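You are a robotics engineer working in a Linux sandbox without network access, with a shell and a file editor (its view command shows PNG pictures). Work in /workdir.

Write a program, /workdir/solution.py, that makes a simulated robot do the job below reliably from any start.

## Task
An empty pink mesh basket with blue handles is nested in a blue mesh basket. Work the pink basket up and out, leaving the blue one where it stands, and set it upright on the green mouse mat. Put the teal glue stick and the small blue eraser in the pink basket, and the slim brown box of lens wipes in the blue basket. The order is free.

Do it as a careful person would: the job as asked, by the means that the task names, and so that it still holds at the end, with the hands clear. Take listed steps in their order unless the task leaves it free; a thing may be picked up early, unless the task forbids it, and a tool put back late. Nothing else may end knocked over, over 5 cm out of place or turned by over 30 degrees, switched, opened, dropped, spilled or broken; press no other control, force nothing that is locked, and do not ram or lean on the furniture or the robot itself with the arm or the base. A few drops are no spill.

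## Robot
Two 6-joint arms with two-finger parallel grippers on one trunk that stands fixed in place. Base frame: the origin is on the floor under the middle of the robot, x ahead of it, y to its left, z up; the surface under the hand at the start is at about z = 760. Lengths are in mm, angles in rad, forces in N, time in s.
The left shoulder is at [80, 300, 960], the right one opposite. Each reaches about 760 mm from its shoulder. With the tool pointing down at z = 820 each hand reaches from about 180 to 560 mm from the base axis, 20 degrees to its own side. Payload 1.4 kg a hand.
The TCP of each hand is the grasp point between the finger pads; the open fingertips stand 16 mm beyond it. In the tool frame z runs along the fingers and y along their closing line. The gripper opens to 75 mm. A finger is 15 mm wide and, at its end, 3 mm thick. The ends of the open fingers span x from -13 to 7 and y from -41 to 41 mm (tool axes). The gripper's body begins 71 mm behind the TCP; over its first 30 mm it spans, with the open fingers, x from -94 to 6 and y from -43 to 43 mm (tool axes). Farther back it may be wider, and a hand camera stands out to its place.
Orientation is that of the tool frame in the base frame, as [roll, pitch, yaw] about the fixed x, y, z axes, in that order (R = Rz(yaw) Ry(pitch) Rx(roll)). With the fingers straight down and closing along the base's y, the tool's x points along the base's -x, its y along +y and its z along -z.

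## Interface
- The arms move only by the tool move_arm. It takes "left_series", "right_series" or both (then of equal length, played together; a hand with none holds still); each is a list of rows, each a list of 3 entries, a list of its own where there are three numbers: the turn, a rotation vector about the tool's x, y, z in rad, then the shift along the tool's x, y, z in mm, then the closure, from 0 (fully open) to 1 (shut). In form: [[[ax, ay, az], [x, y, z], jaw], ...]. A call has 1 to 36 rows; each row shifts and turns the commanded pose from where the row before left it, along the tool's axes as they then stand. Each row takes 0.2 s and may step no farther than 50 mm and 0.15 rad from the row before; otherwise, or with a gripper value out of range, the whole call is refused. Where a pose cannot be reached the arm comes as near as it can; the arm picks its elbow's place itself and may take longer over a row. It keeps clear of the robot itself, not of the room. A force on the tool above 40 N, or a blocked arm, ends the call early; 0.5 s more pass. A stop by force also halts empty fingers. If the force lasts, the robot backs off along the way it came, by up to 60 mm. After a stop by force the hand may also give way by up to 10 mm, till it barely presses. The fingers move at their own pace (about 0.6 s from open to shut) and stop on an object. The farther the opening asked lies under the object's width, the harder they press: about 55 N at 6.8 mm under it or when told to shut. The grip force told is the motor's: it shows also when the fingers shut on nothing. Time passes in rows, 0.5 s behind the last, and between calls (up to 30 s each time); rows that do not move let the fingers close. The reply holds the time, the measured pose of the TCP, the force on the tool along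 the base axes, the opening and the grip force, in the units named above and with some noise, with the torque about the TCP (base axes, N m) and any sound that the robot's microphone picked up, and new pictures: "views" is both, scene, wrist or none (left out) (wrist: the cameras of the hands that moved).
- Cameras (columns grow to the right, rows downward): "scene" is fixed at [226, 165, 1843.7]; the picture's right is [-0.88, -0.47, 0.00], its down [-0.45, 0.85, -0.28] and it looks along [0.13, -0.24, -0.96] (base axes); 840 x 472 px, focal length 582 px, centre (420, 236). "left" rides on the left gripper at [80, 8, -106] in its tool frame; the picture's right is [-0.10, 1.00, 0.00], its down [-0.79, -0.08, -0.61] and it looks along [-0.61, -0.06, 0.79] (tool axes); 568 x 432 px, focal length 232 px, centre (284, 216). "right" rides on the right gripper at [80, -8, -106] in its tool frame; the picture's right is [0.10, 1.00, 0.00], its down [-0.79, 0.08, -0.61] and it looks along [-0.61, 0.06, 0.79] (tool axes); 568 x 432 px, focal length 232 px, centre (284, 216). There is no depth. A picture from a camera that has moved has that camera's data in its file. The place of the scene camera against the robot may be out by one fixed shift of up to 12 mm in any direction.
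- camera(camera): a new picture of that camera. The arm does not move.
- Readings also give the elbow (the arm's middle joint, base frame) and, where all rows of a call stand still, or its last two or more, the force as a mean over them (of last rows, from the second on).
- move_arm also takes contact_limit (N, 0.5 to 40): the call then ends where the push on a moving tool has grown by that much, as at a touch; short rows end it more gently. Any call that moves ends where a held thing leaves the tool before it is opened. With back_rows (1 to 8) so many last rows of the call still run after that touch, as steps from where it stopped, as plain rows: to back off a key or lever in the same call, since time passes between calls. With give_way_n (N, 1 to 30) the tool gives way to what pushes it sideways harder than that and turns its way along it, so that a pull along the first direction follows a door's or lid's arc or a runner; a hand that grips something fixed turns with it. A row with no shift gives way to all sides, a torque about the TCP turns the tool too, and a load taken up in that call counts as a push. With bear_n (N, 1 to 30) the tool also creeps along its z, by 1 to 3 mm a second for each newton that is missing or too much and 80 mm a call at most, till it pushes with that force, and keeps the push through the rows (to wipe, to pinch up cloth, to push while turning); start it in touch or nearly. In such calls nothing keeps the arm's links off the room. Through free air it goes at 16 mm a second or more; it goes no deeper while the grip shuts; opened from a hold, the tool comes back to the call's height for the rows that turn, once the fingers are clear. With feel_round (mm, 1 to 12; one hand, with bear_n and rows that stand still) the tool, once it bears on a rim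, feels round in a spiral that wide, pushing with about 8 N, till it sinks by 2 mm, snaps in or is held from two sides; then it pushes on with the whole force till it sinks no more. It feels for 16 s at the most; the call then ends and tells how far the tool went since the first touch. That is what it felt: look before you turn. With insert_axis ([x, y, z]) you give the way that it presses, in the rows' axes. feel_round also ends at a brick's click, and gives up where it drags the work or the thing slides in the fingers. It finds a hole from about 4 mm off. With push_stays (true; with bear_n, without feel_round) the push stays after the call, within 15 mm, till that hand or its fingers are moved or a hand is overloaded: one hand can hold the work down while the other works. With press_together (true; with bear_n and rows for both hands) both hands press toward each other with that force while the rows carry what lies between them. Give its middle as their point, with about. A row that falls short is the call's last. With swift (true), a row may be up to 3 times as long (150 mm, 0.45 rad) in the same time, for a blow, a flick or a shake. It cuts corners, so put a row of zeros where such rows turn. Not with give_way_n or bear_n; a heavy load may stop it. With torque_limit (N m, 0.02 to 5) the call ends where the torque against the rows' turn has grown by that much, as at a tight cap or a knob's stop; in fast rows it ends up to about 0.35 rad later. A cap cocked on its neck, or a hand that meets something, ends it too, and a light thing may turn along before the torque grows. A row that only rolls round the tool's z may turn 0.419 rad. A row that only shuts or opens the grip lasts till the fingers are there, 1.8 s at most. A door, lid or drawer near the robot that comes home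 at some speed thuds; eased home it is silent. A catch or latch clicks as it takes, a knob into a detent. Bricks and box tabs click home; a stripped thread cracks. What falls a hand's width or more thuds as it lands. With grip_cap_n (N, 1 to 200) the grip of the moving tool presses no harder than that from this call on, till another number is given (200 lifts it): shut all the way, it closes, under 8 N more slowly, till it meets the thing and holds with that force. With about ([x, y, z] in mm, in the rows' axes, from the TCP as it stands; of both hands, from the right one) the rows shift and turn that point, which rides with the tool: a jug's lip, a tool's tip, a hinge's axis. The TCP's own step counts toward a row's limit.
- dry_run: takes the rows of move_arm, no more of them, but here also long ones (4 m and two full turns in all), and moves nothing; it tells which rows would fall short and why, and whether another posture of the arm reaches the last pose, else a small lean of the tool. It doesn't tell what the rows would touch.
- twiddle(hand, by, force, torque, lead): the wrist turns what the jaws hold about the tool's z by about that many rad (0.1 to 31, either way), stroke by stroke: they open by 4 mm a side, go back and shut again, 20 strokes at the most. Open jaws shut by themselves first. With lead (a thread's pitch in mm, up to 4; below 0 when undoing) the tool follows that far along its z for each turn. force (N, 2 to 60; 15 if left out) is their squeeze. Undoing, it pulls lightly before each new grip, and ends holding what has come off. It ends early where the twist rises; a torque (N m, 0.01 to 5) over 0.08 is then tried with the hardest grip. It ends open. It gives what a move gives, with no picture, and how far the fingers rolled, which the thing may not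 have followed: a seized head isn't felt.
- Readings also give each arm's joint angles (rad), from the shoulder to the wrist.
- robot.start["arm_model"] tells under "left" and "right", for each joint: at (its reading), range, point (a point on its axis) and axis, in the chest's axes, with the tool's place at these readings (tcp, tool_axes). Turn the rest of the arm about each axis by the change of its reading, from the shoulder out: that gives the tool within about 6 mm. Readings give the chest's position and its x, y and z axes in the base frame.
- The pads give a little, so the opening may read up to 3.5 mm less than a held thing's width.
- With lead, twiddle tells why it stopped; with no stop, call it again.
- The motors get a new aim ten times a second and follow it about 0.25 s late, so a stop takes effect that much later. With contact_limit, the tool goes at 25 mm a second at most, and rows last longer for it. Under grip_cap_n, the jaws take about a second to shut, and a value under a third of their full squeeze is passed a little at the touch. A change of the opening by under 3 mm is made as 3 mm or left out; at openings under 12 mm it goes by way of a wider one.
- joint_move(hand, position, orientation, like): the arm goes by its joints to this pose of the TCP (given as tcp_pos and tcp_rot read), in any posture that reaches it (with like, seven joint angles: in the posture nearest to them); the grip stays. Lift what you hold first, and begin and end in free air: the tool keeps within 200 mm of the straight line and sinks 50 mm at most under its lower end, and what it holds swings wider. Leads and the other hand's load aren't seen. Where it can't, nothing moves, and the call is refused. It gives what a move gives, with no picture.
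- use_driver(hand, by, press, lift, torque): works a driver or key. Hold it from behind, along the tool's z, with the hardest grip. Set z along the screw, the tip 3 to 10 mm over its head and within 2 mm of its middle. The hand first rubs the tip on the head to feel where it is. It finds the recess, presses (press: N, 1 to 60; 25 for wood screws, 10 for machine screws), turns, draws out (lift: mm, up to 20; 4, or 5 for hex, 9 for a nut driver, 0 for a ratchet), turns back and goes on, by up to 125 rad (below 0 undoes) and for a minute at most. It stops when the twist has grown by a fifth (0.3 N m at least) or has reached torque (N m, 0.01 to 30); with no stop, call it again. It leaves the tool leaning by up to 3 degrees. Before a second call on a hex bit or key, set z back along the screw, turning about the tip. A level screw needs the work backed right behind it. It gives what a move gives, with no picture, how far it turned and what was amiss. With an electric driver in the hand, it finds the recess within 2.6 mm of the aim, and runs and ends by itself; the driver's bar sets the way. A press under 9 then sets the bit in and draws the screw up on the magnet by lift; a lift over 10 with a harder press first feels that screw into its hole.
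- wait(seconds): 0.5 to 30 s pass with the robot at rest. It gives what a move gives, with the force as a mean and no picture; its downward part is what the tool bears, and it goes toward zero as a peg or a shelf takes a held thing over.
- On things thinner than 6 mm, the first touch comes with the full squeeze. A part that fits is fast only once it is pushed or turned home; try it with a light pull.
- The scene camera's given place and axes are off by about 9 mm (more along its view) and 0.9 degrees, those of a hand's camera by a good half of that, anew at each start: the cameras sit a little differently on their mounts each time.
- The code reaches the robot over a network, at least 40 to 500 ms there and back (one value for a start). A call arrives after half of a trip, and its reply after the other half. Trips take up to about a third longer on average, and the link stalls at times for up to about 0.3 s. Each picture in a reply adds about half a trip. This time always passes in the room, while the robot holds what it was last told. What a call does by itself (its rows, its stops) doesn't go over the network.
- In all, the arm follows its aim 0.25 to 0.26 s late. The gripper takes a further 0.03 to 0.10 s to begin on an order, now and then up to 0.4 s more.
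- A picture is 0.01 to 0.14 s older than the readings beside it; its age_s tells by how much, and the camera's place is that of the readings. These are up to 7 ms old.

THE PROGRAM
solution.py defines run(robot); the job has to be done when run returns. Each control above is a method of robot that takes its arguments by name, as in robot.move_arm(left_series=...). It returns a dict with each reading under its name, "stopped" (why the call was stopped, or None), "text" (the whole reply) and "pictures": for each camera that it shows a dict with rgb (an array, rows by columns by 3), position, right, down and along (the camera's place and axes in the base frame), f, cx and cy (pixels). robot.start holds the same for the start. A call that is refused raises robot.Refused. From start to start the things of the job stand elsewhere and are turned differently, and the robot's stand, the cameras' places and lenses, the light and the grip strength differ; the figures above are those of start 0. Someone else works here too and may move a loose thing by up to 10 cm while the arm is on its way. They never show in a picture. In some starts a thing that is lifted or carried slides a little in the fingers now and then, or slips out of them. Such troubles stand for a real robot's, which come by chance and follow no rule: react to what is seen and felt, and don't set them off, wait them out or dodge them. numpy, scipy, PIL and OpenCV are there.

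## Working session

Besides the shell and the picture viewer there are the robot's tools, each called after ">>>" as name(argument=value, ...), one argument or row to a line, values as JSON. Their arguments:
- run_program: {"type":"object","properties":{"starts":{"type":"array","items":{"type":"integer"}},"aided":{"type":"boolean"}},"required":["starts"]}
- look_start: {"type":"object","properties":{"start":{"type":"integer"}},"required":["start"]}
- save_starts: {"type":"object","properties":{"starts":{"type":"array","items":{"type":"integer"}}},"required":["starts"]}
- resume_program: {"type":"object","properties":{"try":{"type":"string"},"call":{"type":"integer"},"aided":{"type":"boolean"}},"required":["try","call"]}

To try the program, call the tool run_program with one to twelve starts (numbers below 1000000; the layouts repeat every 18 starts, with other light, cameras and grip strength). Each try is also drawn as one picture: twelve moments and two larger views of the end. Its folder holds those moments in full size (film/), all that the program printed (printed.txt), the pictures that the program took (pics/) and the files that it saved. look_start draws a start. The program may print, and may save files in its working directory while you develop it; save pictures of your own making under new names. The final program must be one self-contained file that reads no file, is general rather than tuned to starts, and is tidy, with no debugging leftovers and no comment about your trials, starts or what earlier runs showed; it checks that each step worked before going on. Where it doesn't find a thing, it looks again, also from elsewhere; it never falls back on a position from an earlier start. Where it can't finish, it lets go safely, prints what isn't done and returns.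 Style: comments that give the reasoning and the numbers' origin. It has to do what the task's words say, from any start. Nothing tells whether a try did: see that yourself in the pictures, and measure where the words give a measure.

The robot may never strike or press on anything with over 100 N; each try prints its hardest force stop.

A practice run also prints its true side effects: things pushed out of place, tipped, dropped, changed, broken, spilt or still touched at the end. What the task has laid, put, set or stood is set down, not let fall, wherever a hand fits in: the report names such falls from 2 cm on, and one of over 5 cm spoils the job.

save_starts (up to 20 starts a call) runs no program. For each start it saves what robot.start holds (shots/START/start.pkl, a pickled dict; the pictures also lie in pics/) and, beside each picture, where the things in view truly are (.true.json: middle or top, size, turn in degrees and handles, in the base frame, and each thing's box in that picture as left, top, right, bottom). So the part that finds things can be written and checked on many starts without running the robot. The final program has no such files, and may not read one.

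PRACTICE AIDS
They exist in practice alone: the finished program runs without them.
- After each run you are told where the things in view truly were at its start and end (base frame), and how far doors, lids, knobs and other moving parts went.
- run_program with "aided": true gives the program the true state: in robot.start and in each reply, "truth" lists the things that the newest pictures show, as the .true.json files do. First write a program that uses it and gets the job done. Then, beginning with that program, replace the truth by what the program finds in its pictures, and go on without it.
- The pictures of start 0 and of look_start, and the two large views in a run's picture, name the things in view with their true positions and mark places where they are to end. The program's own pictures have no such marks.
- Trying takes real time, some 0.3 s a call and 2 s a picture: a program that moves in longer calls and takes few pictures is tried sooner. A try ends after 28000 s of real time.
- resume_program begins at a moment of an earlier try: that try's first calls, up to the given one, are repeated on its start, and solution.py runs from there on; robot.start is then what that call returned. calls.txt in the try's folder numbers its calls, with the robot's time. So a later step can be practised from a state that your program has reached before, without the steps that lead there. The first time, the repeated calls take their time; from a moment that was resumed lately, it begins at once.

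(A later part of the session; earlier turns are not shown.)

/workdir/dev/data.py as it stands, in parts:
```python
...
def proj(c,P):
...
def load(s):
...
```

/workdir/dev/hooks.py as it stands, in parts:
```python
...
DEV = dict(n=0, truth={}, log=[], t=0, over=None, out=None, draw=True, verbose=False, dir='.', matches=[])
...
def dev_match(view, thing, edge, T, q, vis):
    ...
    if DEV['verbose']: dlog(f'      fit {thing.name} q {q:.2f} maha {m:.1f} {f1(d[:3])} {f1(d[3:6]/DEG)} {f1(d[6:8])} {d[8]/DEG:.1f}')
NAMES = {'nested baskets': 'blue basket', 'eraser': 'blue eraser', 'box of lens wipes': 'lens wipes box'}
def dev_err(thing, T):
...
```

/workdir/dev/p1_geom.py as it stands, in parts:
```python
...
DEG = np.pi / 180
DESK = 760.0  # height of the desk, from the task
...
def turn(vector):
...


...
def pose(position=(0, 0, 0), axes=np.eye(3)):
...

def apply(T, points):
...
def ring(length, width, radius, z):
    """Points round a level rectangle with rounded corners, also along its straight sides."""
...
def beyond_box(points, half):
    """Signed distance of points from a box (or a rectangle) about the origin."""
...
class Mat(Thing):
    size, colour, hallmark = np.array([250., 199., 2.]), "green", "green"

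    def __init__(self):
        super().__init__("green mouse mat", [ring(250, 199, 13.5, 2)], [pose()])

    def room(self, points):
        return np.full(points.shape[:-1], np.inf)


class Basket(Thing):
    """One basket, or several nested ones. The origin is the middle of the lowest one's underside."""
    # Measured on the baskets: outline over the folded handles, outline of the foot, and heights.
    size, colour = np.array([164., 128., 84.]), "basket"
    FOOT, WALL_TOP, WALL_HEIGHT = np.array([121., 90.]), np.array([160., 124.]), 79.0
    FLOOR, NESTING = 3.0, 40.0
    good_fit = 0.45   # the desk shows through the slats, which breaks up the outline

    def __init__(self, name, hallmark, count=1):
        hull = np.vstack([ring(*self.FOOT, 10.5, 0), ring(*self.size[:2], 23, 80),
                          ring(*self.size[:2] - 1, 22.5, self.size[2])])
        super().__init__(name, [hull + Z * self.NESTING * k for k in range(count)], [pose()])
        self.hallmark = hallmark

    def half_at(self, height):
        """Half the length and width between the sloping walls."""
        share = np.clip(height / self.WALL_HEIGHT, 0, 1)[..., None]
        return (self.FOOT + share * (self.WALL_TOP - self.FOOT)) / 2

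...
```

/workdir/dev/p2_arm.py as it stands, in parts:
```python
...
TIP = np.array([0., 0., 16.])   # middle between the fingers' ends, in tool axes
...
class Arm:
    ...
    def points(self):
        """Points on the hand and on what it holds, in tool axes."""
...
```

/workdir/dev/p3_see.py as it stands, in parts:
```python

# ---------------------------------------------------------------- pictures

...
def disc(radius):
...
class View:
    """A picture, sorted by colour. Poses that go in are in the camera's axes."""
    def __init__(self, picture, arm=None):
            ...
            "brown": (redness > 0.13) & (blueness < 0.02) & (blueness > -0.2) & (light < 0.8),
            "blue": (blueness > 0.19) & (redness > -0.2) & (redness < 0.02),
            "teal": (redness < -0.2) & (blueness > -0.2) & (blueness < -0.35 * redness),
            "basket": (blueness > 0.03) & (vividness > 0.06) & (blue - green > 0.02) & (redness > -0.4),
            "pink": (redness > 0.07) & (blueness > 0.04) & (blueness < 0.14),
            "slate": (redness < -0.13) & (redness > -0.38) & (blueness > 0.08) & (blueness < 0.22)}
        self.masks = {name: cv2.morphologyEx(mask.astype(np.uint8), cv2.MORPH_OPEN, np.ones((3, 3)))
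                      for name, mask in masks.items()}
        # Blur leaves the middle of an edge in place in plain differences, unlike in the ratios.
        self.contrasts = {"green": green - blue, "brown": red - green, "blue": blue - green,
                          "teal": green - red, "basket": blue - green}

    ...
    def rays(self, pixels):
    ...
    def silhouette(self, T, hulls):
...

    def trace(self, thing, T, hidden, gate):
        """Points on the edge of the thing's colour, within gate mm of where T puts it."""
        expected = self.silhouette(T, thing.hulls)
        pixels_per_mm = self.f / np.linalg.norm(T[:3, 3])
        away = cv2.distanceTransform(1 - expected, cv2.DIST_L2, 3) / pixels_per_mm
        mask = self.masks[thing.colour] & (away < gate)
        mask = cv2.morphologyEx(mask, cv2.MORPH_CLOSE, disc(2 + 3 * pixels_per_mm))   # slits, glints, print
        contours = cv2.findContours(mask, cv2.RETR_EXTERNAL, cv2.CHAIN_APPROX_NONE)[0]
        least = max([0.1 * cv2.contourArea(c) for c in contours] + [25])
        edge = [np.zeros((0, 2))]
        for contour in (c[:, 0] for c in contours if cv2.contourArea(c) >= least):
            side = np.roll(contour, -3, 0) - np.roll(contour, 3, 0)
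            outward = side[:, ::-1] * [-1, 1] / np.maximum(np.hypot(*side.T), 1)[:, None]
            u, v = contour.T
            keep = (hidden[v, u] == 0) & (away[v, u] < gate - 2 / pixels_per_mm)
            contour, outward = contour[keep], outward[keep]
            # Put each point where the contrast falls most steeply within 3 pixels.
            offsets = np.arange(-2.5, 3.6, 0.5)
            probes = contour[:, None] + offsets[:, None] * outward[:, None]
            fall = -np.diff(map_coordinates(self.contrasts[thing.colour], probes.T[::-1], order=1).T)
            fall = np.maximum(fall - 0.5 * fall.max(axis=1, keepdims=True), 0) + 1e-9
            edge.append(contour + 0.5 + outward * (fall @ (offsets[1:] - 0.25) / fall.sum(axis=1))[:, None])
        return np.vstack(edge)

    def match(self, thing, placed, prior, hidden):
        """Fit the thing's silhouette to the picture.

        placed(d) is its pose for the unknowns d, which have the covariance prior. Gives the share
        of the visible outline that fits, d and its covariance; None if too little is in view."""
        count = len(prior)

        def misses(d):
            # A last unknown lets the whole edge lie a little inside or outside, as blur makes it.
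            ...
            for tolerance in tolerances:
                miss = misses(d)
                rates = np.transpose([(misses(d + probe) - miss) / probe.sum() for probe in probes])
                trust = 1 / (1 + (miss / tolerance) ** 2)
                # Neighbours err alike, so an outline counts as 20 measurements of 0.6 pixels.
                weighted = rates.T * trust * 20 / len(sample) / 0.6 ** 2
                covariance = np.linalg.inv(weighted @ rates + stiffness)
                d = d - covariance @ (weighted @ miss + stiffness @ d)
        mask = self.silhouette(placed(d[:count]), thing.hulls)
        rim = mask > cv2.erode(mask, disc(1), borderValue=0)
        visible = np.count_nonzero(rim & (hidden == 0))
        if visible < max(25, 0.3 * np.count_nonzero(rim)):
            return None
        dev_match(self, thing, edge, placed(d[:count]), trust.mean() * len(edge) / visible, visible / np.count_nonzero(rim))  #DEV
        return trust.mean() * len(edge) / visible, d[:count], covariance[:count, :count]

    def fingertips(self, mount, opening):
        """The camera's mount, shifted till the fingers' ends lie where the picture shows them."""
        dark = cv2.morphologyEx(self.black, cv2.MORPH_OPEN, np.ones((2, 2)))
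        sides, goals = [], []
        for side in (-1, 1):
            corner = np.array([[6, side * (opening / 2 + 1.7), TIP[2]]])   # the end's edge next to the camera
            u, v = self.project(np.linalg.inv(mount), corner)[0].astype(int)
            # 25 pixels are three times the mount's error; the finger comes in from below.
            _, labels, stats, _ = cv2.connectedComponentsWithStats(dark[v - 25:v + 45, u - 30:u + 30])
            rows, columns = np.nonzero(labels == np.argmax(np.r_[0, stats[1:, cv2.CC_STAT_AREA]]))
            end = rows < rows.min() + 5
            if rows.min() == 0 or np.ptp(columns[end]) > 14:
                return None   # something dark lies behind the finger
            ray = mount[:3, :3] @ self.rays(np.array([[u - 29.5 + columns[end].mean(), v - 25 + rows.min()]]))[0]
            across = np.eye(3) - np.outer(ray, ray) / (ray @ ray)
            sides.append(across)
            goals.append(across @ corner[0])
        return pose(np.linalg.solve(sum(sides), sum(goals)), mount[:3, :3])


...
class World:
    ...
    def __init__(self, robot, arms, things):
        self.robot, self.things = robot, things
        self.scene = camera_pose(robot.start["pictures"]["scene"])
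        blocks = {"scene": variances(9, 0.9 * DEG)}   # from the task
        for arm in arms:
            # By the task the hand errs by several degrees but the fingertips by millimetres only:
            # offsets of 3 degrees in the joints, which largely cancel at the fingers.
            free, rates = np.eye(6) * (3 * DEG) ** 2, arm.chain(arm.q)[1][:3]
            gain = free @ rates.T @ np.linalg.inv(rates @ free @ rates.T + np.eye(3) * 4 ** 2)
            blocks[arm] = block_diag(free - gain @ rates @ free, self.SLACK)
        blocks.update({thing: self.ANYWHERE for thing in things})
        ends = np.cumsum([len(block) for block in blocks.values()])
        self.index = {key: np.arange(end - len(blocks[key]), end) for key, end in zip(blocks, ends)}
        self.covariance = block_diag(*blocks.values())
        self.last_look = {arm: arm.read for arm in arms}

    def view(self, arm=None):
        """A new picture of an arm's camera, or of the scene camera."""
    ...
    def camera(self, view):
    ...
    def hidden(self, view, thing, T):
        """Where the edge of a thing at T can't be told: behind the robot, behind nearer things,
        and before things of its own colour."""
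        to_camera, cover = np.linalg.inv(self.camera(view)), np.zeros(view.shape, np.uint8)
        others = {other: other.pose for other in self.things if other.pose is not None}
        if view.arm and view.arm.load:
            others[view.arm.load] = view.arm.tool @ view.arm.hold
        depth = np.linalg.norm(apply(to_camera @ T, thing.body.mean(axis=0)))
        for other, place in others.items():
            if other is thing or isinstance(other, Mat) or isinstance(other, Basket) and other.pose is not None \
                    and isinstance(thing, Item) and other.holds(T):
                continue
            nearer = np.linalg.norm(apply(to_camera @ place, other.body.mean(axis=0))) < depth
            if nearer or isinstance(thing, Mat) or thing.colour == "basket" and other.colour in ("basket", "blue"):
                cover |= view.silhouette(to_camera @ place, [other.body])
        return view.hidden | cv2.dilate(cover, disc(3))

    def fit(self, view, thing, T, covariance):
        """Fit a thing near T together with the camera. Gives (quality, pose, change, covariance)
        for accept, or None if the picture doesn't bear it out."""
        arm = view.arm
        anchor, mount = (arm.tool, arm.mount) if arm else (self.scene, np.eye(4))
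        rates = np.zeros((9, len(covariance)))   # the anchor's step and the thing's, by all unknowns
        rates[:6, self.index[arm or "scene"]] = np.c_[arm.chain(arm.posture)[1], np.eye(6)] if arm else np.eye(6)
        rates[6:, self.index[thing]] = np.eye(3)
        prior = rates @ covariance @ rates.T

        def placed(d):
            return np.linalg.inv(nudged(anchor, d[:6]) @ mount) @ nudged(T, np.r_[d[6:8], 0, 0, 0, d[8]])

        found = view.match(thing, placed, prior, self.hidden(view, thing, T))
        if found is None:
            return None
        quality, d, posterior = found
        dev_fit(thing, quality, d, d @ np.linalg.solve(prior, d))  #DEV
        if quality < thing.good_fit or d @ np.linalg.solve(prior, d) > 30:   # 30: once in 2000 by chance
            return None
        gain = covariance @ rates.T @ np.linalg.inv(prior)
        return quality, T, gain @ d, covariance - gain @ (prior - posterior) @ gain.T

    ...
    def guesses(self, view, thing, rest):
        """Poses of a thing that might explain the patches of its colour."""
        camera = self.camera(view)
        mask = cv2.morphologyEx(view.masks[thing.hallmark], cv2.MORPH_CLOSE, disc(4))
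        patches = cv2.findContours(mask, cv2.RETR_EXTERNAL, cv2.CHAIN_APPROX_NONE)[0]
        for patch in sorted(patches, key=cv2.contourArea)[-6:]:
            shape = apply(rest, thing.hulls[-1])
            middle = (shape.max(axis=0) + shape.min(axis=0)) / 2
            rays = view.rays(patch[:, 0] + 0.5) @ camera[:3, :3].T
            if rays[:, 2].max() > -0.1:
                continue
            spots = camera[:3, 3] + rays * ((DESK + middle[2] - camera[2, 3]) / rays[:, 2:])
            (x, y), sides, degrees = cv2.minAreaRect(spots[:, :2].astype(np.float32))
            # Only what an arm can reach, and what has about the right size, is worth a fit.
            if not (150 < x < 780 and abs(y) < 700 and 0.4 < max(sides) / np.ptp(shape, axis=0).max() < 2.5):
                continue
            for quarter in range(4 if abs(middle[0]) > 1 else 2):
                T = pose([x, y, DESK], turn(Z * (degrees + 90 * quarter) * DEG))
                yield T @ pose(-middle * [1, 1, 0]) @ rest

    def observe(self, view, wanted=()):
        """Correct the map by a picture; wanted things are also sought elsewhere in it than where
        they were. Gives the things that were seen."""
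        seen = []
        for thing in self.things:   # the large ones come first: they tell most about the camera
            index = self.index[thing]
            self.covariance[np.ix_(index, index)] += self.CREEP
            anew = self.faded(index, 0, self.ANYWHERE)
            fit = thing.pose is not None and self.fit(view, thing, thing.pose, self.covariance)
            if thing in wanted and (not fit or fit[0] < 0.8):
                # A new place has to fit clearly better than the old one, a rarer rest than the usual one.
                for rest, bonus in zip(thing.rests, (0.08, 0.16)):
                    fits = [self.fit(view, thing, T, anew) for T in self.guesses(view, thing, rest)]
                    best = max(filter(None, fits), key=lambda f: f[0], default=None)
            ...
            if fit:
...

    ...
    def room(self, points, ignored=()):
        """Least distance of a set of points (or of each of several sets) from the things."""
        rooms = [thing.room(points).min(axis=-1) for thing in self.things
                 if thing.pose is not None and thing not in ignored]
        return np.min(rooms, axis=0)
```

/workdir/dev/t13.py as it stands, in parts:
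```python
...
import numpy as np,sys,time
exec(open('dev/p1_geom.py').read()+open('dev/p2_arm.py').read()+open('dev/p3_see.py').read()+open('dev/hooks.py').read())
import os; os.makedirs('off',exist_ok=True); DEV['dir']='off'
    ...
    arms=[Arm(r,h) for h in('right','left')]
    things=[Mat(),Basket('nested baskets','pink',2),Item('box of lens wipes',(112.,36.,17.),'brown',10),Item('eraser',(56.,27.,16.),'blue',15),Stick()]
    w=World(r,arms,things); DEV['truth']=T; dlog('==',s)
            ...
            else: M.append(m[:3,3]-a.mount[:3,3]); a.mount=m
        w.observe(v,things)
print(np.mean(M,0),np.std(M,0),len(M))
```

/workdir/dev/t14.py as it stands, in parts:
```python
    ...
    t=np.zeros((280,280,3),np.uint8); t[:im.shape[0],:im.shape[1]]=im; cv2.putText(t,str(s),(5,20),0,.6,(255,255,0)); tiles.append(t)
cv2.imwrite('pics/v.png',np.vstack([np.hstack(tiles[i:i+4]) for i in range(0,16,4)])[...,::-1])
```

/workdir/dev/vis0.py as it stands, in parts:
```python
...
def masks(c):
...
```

```bash
cd /workdir && cat > dev/t15.py <<'EOF'
from data import *
exec(open('dev/p1_geom.py').read()+open('dev/p2_arm.py').read()+open('dev/p3_see.py').read()+open('dev/hooks.py').read())
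tiles=[]
for s,cam in [(0,'right'),(3,'right'),(17,'right'),(21,'right'),(27,'right'),(3,'scene'),(15,'scene'),(21,'scene'),(1,'scene'),(19,'scene')]:
    st,T=load(s); c=st['pictures'][cam]; v=View(c)
    u=proj(c,np.array(T['blue eraser']['centre'])).astype(int)
    n,lab,stt,cen=cv2.connectedComponentsWithStats(v.masks['blue']); k=1+np.argmin(np.linalg.norm(cen[1:]-u,axis=1)+1000*(stt[1:,4]<40)); u=cen[k].astype(int)
    R=50 if cam=='right' else 25
    sl=np.s_[max(0,u[1]-R):u[1]+R,u[0]-R:u[0]+R]
    r,g,b=v.rgb[sl].transpose(2,0,1); bl=np.log((b+.04)/(g+.04))
    im=np.clip(v.rgb*200,0,255).astype(np.uint8)[sl]; m=v.masks['blue'][sl]
    f=lambda a:cv2.resize(a,(300,300),interpolation=cv2.INTER_NEAREST)
    im=f(im); m=f(m)
    cv2.drawContours(im,cv2.findContours(m,cv2.RETR_EXTERNAL,cv2.CHAIN_APPROX_NONE)[0],-1,(255,0,0),1)
    h=f(cv2.applyColorMap(np.clip(bl/.4*255,0,255).astype(np.uint8),cv2.COLORMAP_JET)[...,::-1])
    cv2.putText(im,f'{s} {cam}',(5,20),0,.6,(255,255,0)); tiles.append(np.vstack([im,h]))
cv2.imwrite('pics/v.png',np.vstack([np.hstack(tiles[i:i+5]) for i in range(0,10,5)])[...,::-1])
EOF
python3 dev/t15.py
```

```text
(no output)
```

View /workdir/pics/v.png

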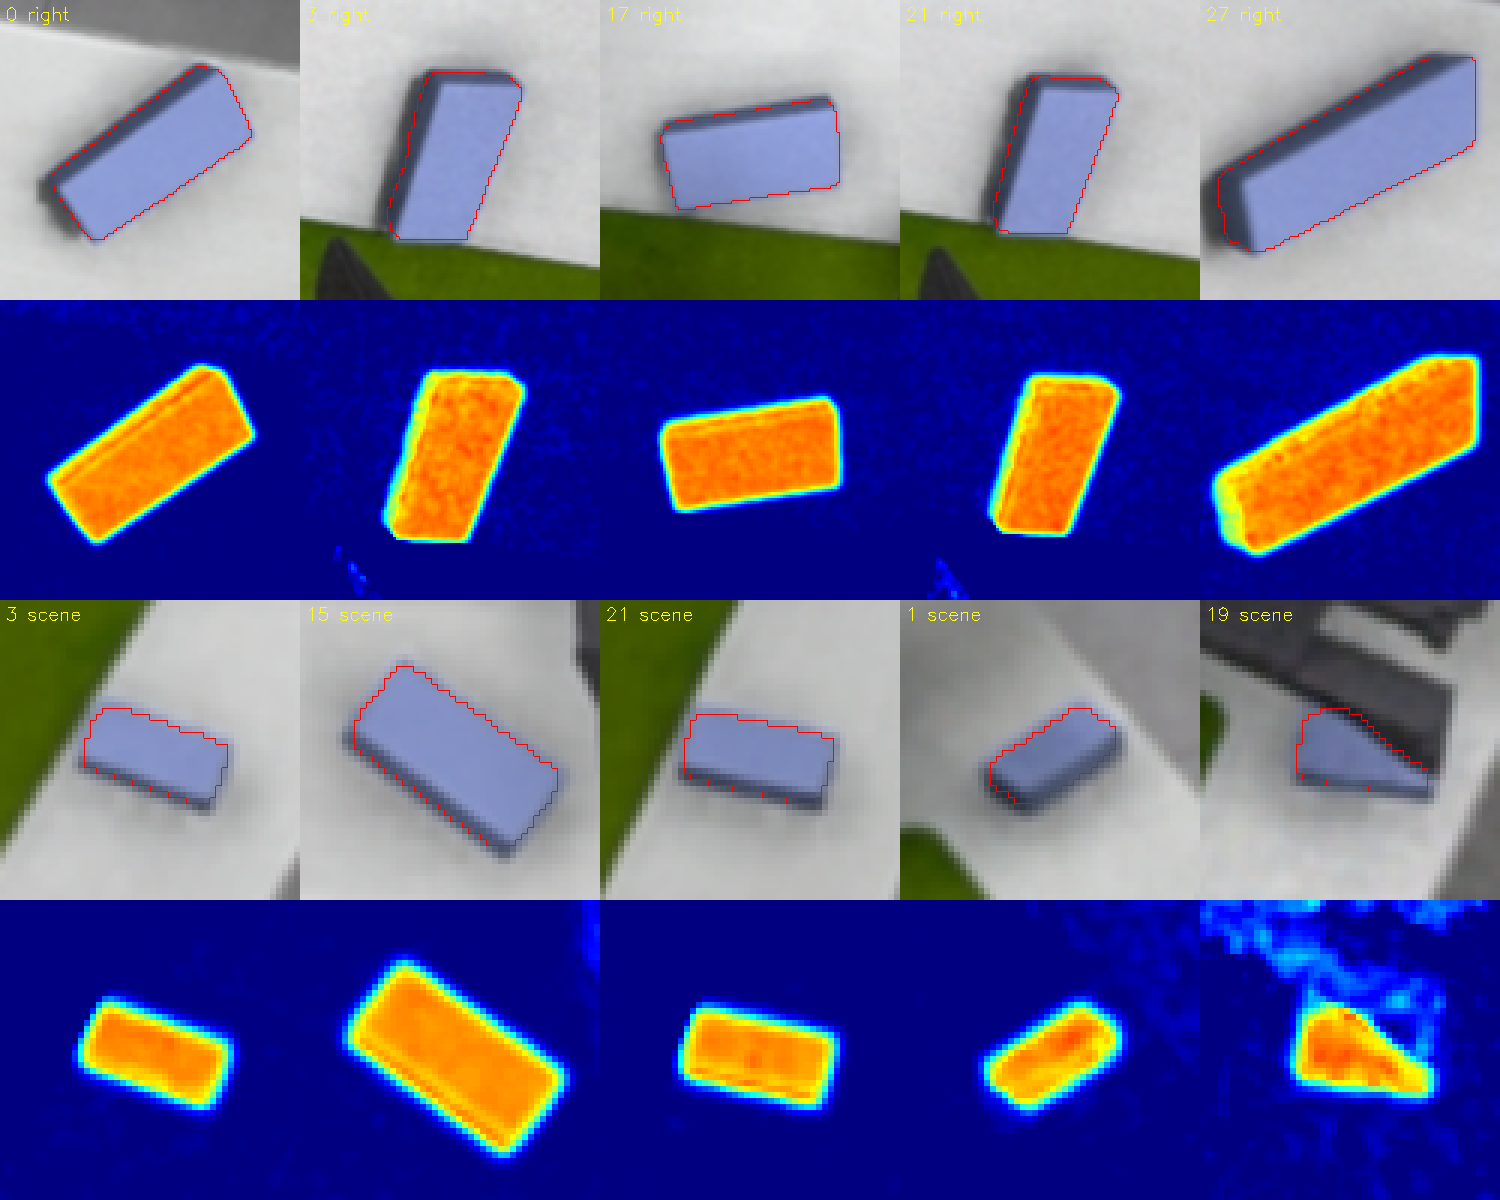

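```bash
cd /workdir && python3 - <<'EOF'
p='dev/p3_see.py'; s=open(p).read()
s=s.replace('''        # Blur leaves the middle of an edge in place in plain differences, unlike in the ratios.
        self.contrasts = {"green": green - blue, "brown": red - green, "blue": blue - green,''','''        # Blur leaves the middle of an edge in place in plain differences, unlike in the ratios; but
        # only the ratio keeps the eraser's shaded sides with its bright top.
        self.contrasts = {"green": green - blue, "brown": red - green, "blue": blueness,''')
s=s.replace('''    def trace(self, thing, T, hidden, gate):
        """Points on the edge of the thing's colour, within gate mm of where T puts it."""
        expected = self.silhouette(T, thing.hulls)
        pixels_per_mm = self.f / np.linalg.norm(T[:3, 3])
        away = cv2.distanceTransform(1 - expected, cv2.DIST_L2, 3) / pixels_per_mm
''','''    def away(self, thing, T):
        """Each pixel's distance in mm from the thing's silhouette, and the scale there."""
        pixels_per_mm = self.f / np.linalg.norm(T[:3, 3])
        pixels = cv2.distanceTransform(1 - self.silhouette(T, thing.hulls), cv2.DIST_L2, 3)
        return np.minimum(pixels, 1e4) / pixels_per_mm, pixels_per_mm

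    def trace(self, thing, T, hidden, gate):
        """Points on the edge of the thing's colour, within gate mm of where T puts it."""
        away, pixels_per_mm = self.away(thing, T)
''').replace("0.1 * cv2.contourArea(c) for c in contours","0.03 * cv2.contourArea(c) for c in contours")
a=s.index("        mask = self.silhouette(placed(d[:count]), thing.hulls)"); b=s.index("    def fingertips")
s=s[:a]+'''        away, _ = self.away(thing, placed(d[:count]))
        inside = (away == 0).astype(np.uint8)
        rim = inside > cv2.erode(inside, disc(1), borderValue=0)
        visible = np.count_nonzero(rim & (hidden == 0))
        if visible < max(25, least_in_view * np.count_nonzero(rim)):
            return None
        # Colour that runs on beyond the outline belongs to something larger.
        coloured = away[(self.masks[thing.colour] > hidden) & (away < 15)]
        quality = trust.mean() * len(edge) / visible * np.sum(coloured < 4) / max(len(coloured), 1)
        dev_match(self, thing, edge, placed(d[:count]), quality, visible / np.count_nonzero(rim))  #DEV
        return quality, d[:count], covariance[:count, :count]

'''+s[b:]
s=s.replace("def match(self, thing, placed, prior, hidden):","def match(self, thing, placed, prior, hidden, least_in_view=0.3):")
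s=s.replace("corner = np.array([[6, side * (opening / 2 + 1.7), TIP[2]]])   # the end's edge next to the camera","corner = np.array([[3.2, side * (opening / 2 + 3.2), TIP[2]]])   # the rounded end, as the camera sees it")
s=s.replace("def fit(self, view, thing, T, covariance):","def fit(self, view, thing, T, covariance, least_in_view=0.3):").replace("prior, self.hidden(view, thing, T))","prior, self.hidden(view, thing, T), least_in_view)")
s=s.replace("self.fit(view, thing, T, anew) for T in","self.fit(view, thing, T, anew, 0.5) for T in")
s=s.replace("self.robot, self.things = robot, things","self.robot, self.arms, self.things = robot, arms, things")
s=s.replace('''        if view.arm and view.arm.load:
            others[view.arm.load] = view.arm.tool @ view.arm.hold
''','''        others.update({arm.load: arm.tool @ arm.hold for arm in self.arms if arm.load})
''')
a=s.index("            if rays[:, 2].max() > -0.1:"); b=s.index("    def observe(self")
s=s[:a]+'''            if np.any(rays[:, 2] > -0.45 * np.linalg.norm(rays, axis=1)):
                continue   # at a grazing angle, shapes can't be told apart
            spots = camera[:3, 3] + rays * ((DESK + middle[2] - camera[2, 3]) / rays[:, 2:])
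            centre, sides, degrees = cv2.minAreaRect(spots[:, :2].astype(np.float32))
            # Only what a hand can get at from above, and what has about the right size, is worth a fit.
            reach = min(np.linalg.norm(centre - arm.pivots[0, :2]) for arm in self.arms)
            if centre[0] < 150 or reach > 630 or not 0.4 < max(sides) / np.ptp(shape, axis=0).max() < 2.5:
                continue
            for quarter in range(4 if abs(middle[0]) > 1 else 2):
                T = pose(self.ground(centre, thing), turn(Z * (degrees + 90 * quarter) * DEG))
                yield T @ pose(-middle * [1, 1, 0]) @ rest

    def ground(self, spot, thing):
        """The point under (x, y) on which a thing would lie: on the desk, the mat or a basket's floor."""
        point = np.r_[spot[:2], DESK]
        for other in self.known(Mat, Basket):
            if other is not thing and other.holds(pose(point)) and isinstance(thing, other.bears):
                point[2] = max(point[2], other.pose[2, 3] + other.FLOOR)
        return point

    def known(self, *kinds):
        return [thing for thing in self.things if thing.pose is not None and isinstance(thing, kinds)]

'''+s[b:]
s=s.replace('''        others = {other: other.pose for other in self.things if other.pose is not None}''','''        others = {other: other.pose for other in self.known(Basket, Item)}''')
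s=s.replace('''            if other is thing or isinstance(other, Mat) or isinstance(other, Basket) and other.pose is not None \\
                    and isinstance(thing, Item) and other.holds(T):
                continue
''','''            if other is thing or other in self.known(Basket) and isinstance(thing, Item) and other.holds(T):
                continue   # a basket's inside is seen from above
''')
s=s.replace('''        rooms = [thing.room(points).min(axis=-1) for thing in self.things
                 if thing.pose is not None and thing not in ignored]
        return np.min(rooms, axis=0)''','''        rooms = [thing.room(points).min(axis=-1) for thing in self.known(Basket, Item) if thing not in ignored]
        return np.min(rooms + [np.full(points.shape[:-2], 100.)], axis=0)''')
s=s.replace("if other is not thing and other.holds(pose(point)) and isinstance(thing, other.bears):","if other.holds(pose(point)) and max(thing.size) < max(other.size):")
open(p,'w').write(s)

p='dev/p1_geom.py'; s=open(p).read()
s=s.replace('''    size, colour, hallmark = np.array([250., 199., 2.]), "green", "green"

    def __init__(self):
        super().__init__("green mouse mat", [ring(250, 199, 13.5, 2)], [pose()])

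    def room(self, points):
        return np.full(points.shape[:-1], np.inf)
''','''    size, colour, hallmark = np.array([250., 199., 2.]), "green", "green"
    FLOOR = 2.0   # height of the face that things stand on

    def __init__(self):
        super().__init__("green mouse mat", [ring(*self.size[:2], 13.5, self.FLOOR)], [pose()])

    def holds(self, T):
        return beyond_box(apply(np.linalg.inv(self.pose), T[:3, 3])[:2], self.size[:2] / 2) < 0
''')
a=s.index("    def __init__(self, name, hallmark, count=1):"); b=s.index("    def half_at")
s=s[:a]+'''    squeeze = 25      # N; holds the basket level by one wall

    def __init__(self, name, hallmark):
        self.shell = np.vstack([ring(*self.FOOT, 10.5, 0), ring(*self.size[:2], 23, 80),
                                ring(*self.size[:2] - 1, 22.5, self.size[2])])
        super().__init__(name, [self.shell], [pose()])
        self.hallmark, self.own_hallmark = hallmark, hallmark
        self.body = np.vstack([self.shell] + [ring(*self.FOOT * share, 1, 0) for share in (0.1, 0.4, 0.7)])

    def nest(self, inner):
        """From now on this basket is seen with another one in it, or (None) alone."""
        self.hulls = [self.shell, self.shell + Z * self.NESTING] if inner else [self.shell]
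        self.hallmark = (inner or self).own_hallmark

'''+s[b:]
s=s.replace('''    good_fit = 0.45   # the desk shows through the slats, which breaks up the outline

    squeeze''','''    good_fit = 0.45   # the desk shows through the slats, which breaks up the outline
    squeeze''')
open(p,'w').write(s)
s=open('dev/p3_see.py').read().replace("[other.body])","other.hulls + [other.body])"); open('dev/p3_see.py','w').write(s)
s=open('dev/t13.py').read()
s=s.replace("Basket('nested baskets','pink',2)","Basket('blue basket','slate')").replace("    w=World","    things[1].nest(Basket('pink basket','pink'))\n    w=World").replace("w.observe(v,things)","w.observe(v,() if a else things)")
open('dev/t13.py','w').write(s)
EOF
time python3 dev/t13.py; grep -E "scene" off/dev.txt | cut -c1-200
```

```text
[-0.47  0.04  0.11] [4.69 3.08 4.56] 72
  V1 scene: gree q1.07/0.7 e[28 -1 -1]-0d; blue q0.97/1.0 e[26 1 0]-0d; box  q0.91/0.7 e[30 1 0]-0d; eras q0.85/1.0 e[27 1 0]-1d; glue q0.91/1.0 e[25 1 0] 
  V4 scene: gree q0.84/1.0 e[ 7 6 -1]0d; blue q0.81/0.9 e[5 6 0]-0d; box  q0.55/1.0 NO; eras q0.78/1.0 e[7 3 0]1d; glue q0.92/1.0 e[6 6 0] -box 
  V7 scene: gree q0.87/0.9 e[ 2 13 -1]0d; blue q1.00/1.0 e[ 0 15 0]0d; box  q0.95/0.7 e[-3 20 0]0d; eras q0.89/1.0 e[ 0 12 0]0d; glue q0.71/1.0 e[ 0 15 0] 
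  V10 scene: gree q1.05/0.9 e[ 6 2 -1]0d; blue q0.97/1.0 e[4 2 0]0d; box  q0.89/1.0 e[3 6 0]0d; eras q0.89/1.0 e[8 1 0]-2d; glue q0.84/1.0 e[4 1 0] 
  V13 scene: gree q0.91/0.8 e[38 9 -1]0d; blue q0.97/1.0 e[34 11 0]1d; box  q0.91/1.0 e[34 13 0]0d; eras q0.85/1.0 e[37 7 0]0d; glue q0.86/1.0 e[35 9 0] 
  V16 scene: gree q0.98/0.8 e[ 38 -20 -1]0d; blue q0.87/1.0 e[ 35 -16 0]-0d; box  q0.31/0.6 NO; eras q0.87/1.0 e[ 36 -20 0]0d; glue q0.91/1.0 e[ 35 -18 0] -box 
  V19 scene: gree q0.91/0.9 e[ 0 -5 -1]0d; blue q0.93/1.0 e[ 0 -3 0]-0d; box  q0.90/1.0 e[ 0 -3 0]0d; eras q0.84/1.0 e[ 0 -7 0]0d; glue q0.88/1.0 e[ 0 -5 0] 
  V22 scene: gree q0.90/0.7 e[ -3 -50 -1]-1d; blue q0.90/1.0 [436 -44 760]; box  q0.83/1.0 e[ -3 -45 0]-1d; eras q0.89/1.0 e[ -5 -52 0]-0d; glue q0.86/1.0 e[ -4 -46 0] 
  V25 scene: gree q0.97/1.0 e[10 19 -1]-0d; blue q0.96/1.0 e[10 18 0]-0d; box  q0.92/1.0 e[11 21 0]-0d; eras q0.83/1.0 e[10 19 0]0d; glue q0.82/1.0 e[ 9 17 0] 
  V28 scene: gree q0.99/0.8 e[-7 4 -1]-0d; blue q0.92/1.0 e[-5 5 0]-1d; box  q0.90/1.0 e[-3 8 0]-0d; eras q0.86/1.0 e[-7 5 0]-1d; glue q0.90/1.0 e[-6 4 0] 
  V31 scene: gree q0.94/0.8 e[20 14 -1]-0d; blue q0.97/1.0 e[20 15 0]-0d; box  q0.92/0.9 e[22 17 0]0d; eras q0.89/1.0 e[20 15 0]0d; glue q0.74/1.0 e[20 17 0] 
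  V34 scene: gree q0.72/0.8 e[10 49 -1]2d; blue q0.97/1.0 e[-1 47 0]2d; box  q0.94/0.6 e[-4 50 0]2d; eras q0.86/1.0 e[11 43 0]2d; glue q0.76/1.0 e[ 9 43 0] 
  V37 scene: gree q0.96/0.9 e[20 0 -1]0d; blue q0.93/1.0 e[18 1 0]0d; box  q0.88/1.0 e[19 1 0]1d; eras q0.84/1.0 e[20 -1 0]1d; glue q0.87/1.0 e[19 0 0] 
  V40 scene: gree q0.94/0.8 e[17 33 -1]-0d; blue q0.97/1.0 e[16 34 0]-0d; box  q0.88/1.0 e[20 41 0]-0d; eras q0.86/1.0 e[16 33 0]-0d; glue q0.67/1.0 e[14 36 0] 
  V43 scene: gree q0.85/0.8 e[-8 2 -1]-1d; blue q0.90/1.0 e[-5 6 0]-0d; box  q0.91/0.9 e[-2 8 0]-0d; eras q0.88/1.0 e[-8 4 0]-0d; glue q0.84/1.0 e[-7 4 0] 
  V46 scene: gree q1.02/0.7 e[26 8 -1]-1d; blue q0.93/1.0 e[29 11 0]-1d; box  q0.88/1.0 e[32 15 0]-0d; eras q0.88/1.0 e[25 9 0]-0d; glue q0.87/1.0 e[27 10 0] 
  V49 scene: gree q1.00/0.9 e[ 3 -11 -1]0d; blue q0.97/1.0 e[ 1 -10 0]0d; box  q0.84/0.6 e[ 5 -27 0]1d; eras q0.86/1.0 e[ 3 -11 0]-0d; glue q0.86/1.0 e[ 3 -11 0] 
  V52 scene: gree q0.80/0.8 e[-3 -8 -1]-1d; blue q0.95/1.0 e[ 4 -5 0]-2d; box  q0.92/1.0 e[11 2 0]-2d; eras q0.87/1.0 e[-3 -6 0]-1d; glue q0.87/1.0 e[-1 -6 0] 
  V55 scene: gree q0.98/0.6 e[11 -9 -1]1d; blue q1.00/1.0 e[ 6 -6 0]1d; box  q0.92/0.8 e[ 6 -7 0]1d; eras q0.86/1.0 e[ 8 -10 0]0d; glue q0.88/1.0 e[ 9 -10 0] 
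  V58 scene: gree q0.97/1.0 e[-8 -7 -1]-1d; blue q0.94/1.0 e[-6 -6 0]-1d; box  q0.56/0.7 NO; eras q0.62/0.8 e[-8 -4 0]-1d; glue q0.81/1.0 e[-9 -6 0] -box 
  V61 scene: gree q0.99/1.0 e[ 9 -2 -1]-0d; blue q0.96/1.0 e[10 0 0]-1d; box  q0.92/0.8 e[13 3 0]-0d; eras q0.82/1.0 e[8 0 0]-1d; glue q0.83/1.0 e[8 0 0] 
  V64 scene: gree q0.98/1.0 e[19 5 -1]-0d; blue q0.98/1.0 e[19 7 0]-0d; box  q0.91/1.0 e[22 8 0]-0d; eras q0.83/1.0 e[20 6 0]-2d; glue q0.85/1.0 e[18 7 0] 
  V67 scene: gree q0.99/0.8 e[-4 -3 -1]-0d; blue q0.98/1.0 e[-2 -1 0]-0d; box  q0.93/1.0 e[-1 0 0]-1d; eras q0.87/1.0 e[-5 -5 0]-1d; glue q0.89/1.0 e[-4 -3 0] 
  V70 scene: gree q0.70/1.0 e[17 9 -1]-0d; blue q0.96/0.9 e[18 11 0]-0d; box  q0.95/0.6 e[21 13 0]0d; eras q0.84/1.0 e[17 10 0]-0d; glue q0.91/1.0 e[17 10 0] 
  V73 scene: gree q0.96/0.8 e[ 1 -5 -1]-0d; blue q0.92/1.0 e[ 5 -3 0]-1d; box  q0.90/1.0 e[ 5 -2 0]-0d; eras q0.85/1.0 e[ 1 -5 0]-1d; glue q0.85/1.0 e[ 3 -3 0] 
  V76 scene: gree q0.99/0.8 e[-3 0 -1]-0d; blue q0.95/1.0 [438   2 760]; box  q0.88/1.0 e[1 2 0]-1d; eras q0.82/1.0 e[-4 0 0]-1d; glue q0.82/1.0 e[-4 1 0] 
  V79 scene: gree q0.99/1.0 e[28 5 -1]-1d; blue q0.99/1.0 e[30 8 0]-1d; eras q0.86/1.0 e[26 8 0]-1d; glue q0.79/1.0 e[27 7 0] -box 
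  V82 scene: gree q0.98/0.8 e[-9 -7 -1]-0d; blue q0.92/1.0 e[-8 -4 0]-0d; box  q0.93/0.9 e[-8 -3 0]0d; eras q0.88/1.0 e[-9 -6 0]-0d; glue q0.87/1.0 e[-9 -6 0] 
  V85 scene: gree q0.96/0.8 e[19 8 -1]1d; blue q0.97/1.0 e[14 10 0]1d; box  q0.96/0.8 e[12 9 0]1d; eras q0.92/0.9 e[19 5 0]1d; glue q0.80/1.0 e[14 9 0] 
  V88 scene: gree q0.89/0.7 e[14 -7 -1]1d; blue q0.94/1.0 e[ 9 -3 0]1d; box  q0.97/0.7 e[ 8 -5 0]0d; eras q0.90/1.0 e[13 -9 0]1d; glue q0.90/1.0 e[13 -8 0] 
  V91 scene: gree q0.94/0.7 e[-9 -4 -1]-0d; blue q0.96/1.0 e[-6 -3 0]-0d; box  q0.84/1.0 e[-5 -1 0]-0d; eras q0.88/1.0 e[-8 -4 0]0d; glue q0.87/1.0 e[-6 -3 0] 
  V94 scene: gree q0.98/0.7 e[10 18 -1]-1d; blue q0.90/1.0 e[13 21 0]-1d; box  q0.81/0.8 e[19 26 0]-0d; eras q0.87/1.0 e[10 21 0]-0d; glue q0.86/1.0 e[ 9 22 0] 
  V97 scene: gree q0.93/0.7 e[10 22 -1]-1d; blue q0.89/1.0 e[11 25 0]-0d; box  q0.96/0.9 e[15 29 0]0d; eras q0.86/1.0 e[ 9 24 0]-1d; glue q0.84/1.0 e[ 8 23 0] 
  V100 scene: gree q1.01/0.7 e[-20 2 -1]-1d; blue q0.91/1.0 e[-14 4 0]-1d; box  q0.90/1.0 e[-11 9 0]-1d; eras q0.86/1.0 e[-20 4 0]-0d; glue q0.83/1.0 e[-16 5 0] 
  V103 scene: gree q0.99/0.9 e[ 6 -3 -1]-0d; blue q0.98/1.0 e[6 0 0]-0d; box  q0.96/0.6 e[ 12 -25 0]0d; eras q0.88/1.0 e[ 5 -2 0]-1d; glue q0.91/1.0 e[5 0 0] 
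  V106 scene: gree q0.74/0.7 e[12 0 -1]-1d; blue q0.97/1.0 e[14 1 0]-1d; box  q0.96/1.0 e[21 5 0]-1d; eras q0.76/1.0 e[11 2 0]-2d; glue q0.89/1.0 e[11 1 0] 
real	0m35.680s
user	0m31.525s
sys	0m1.381s
```

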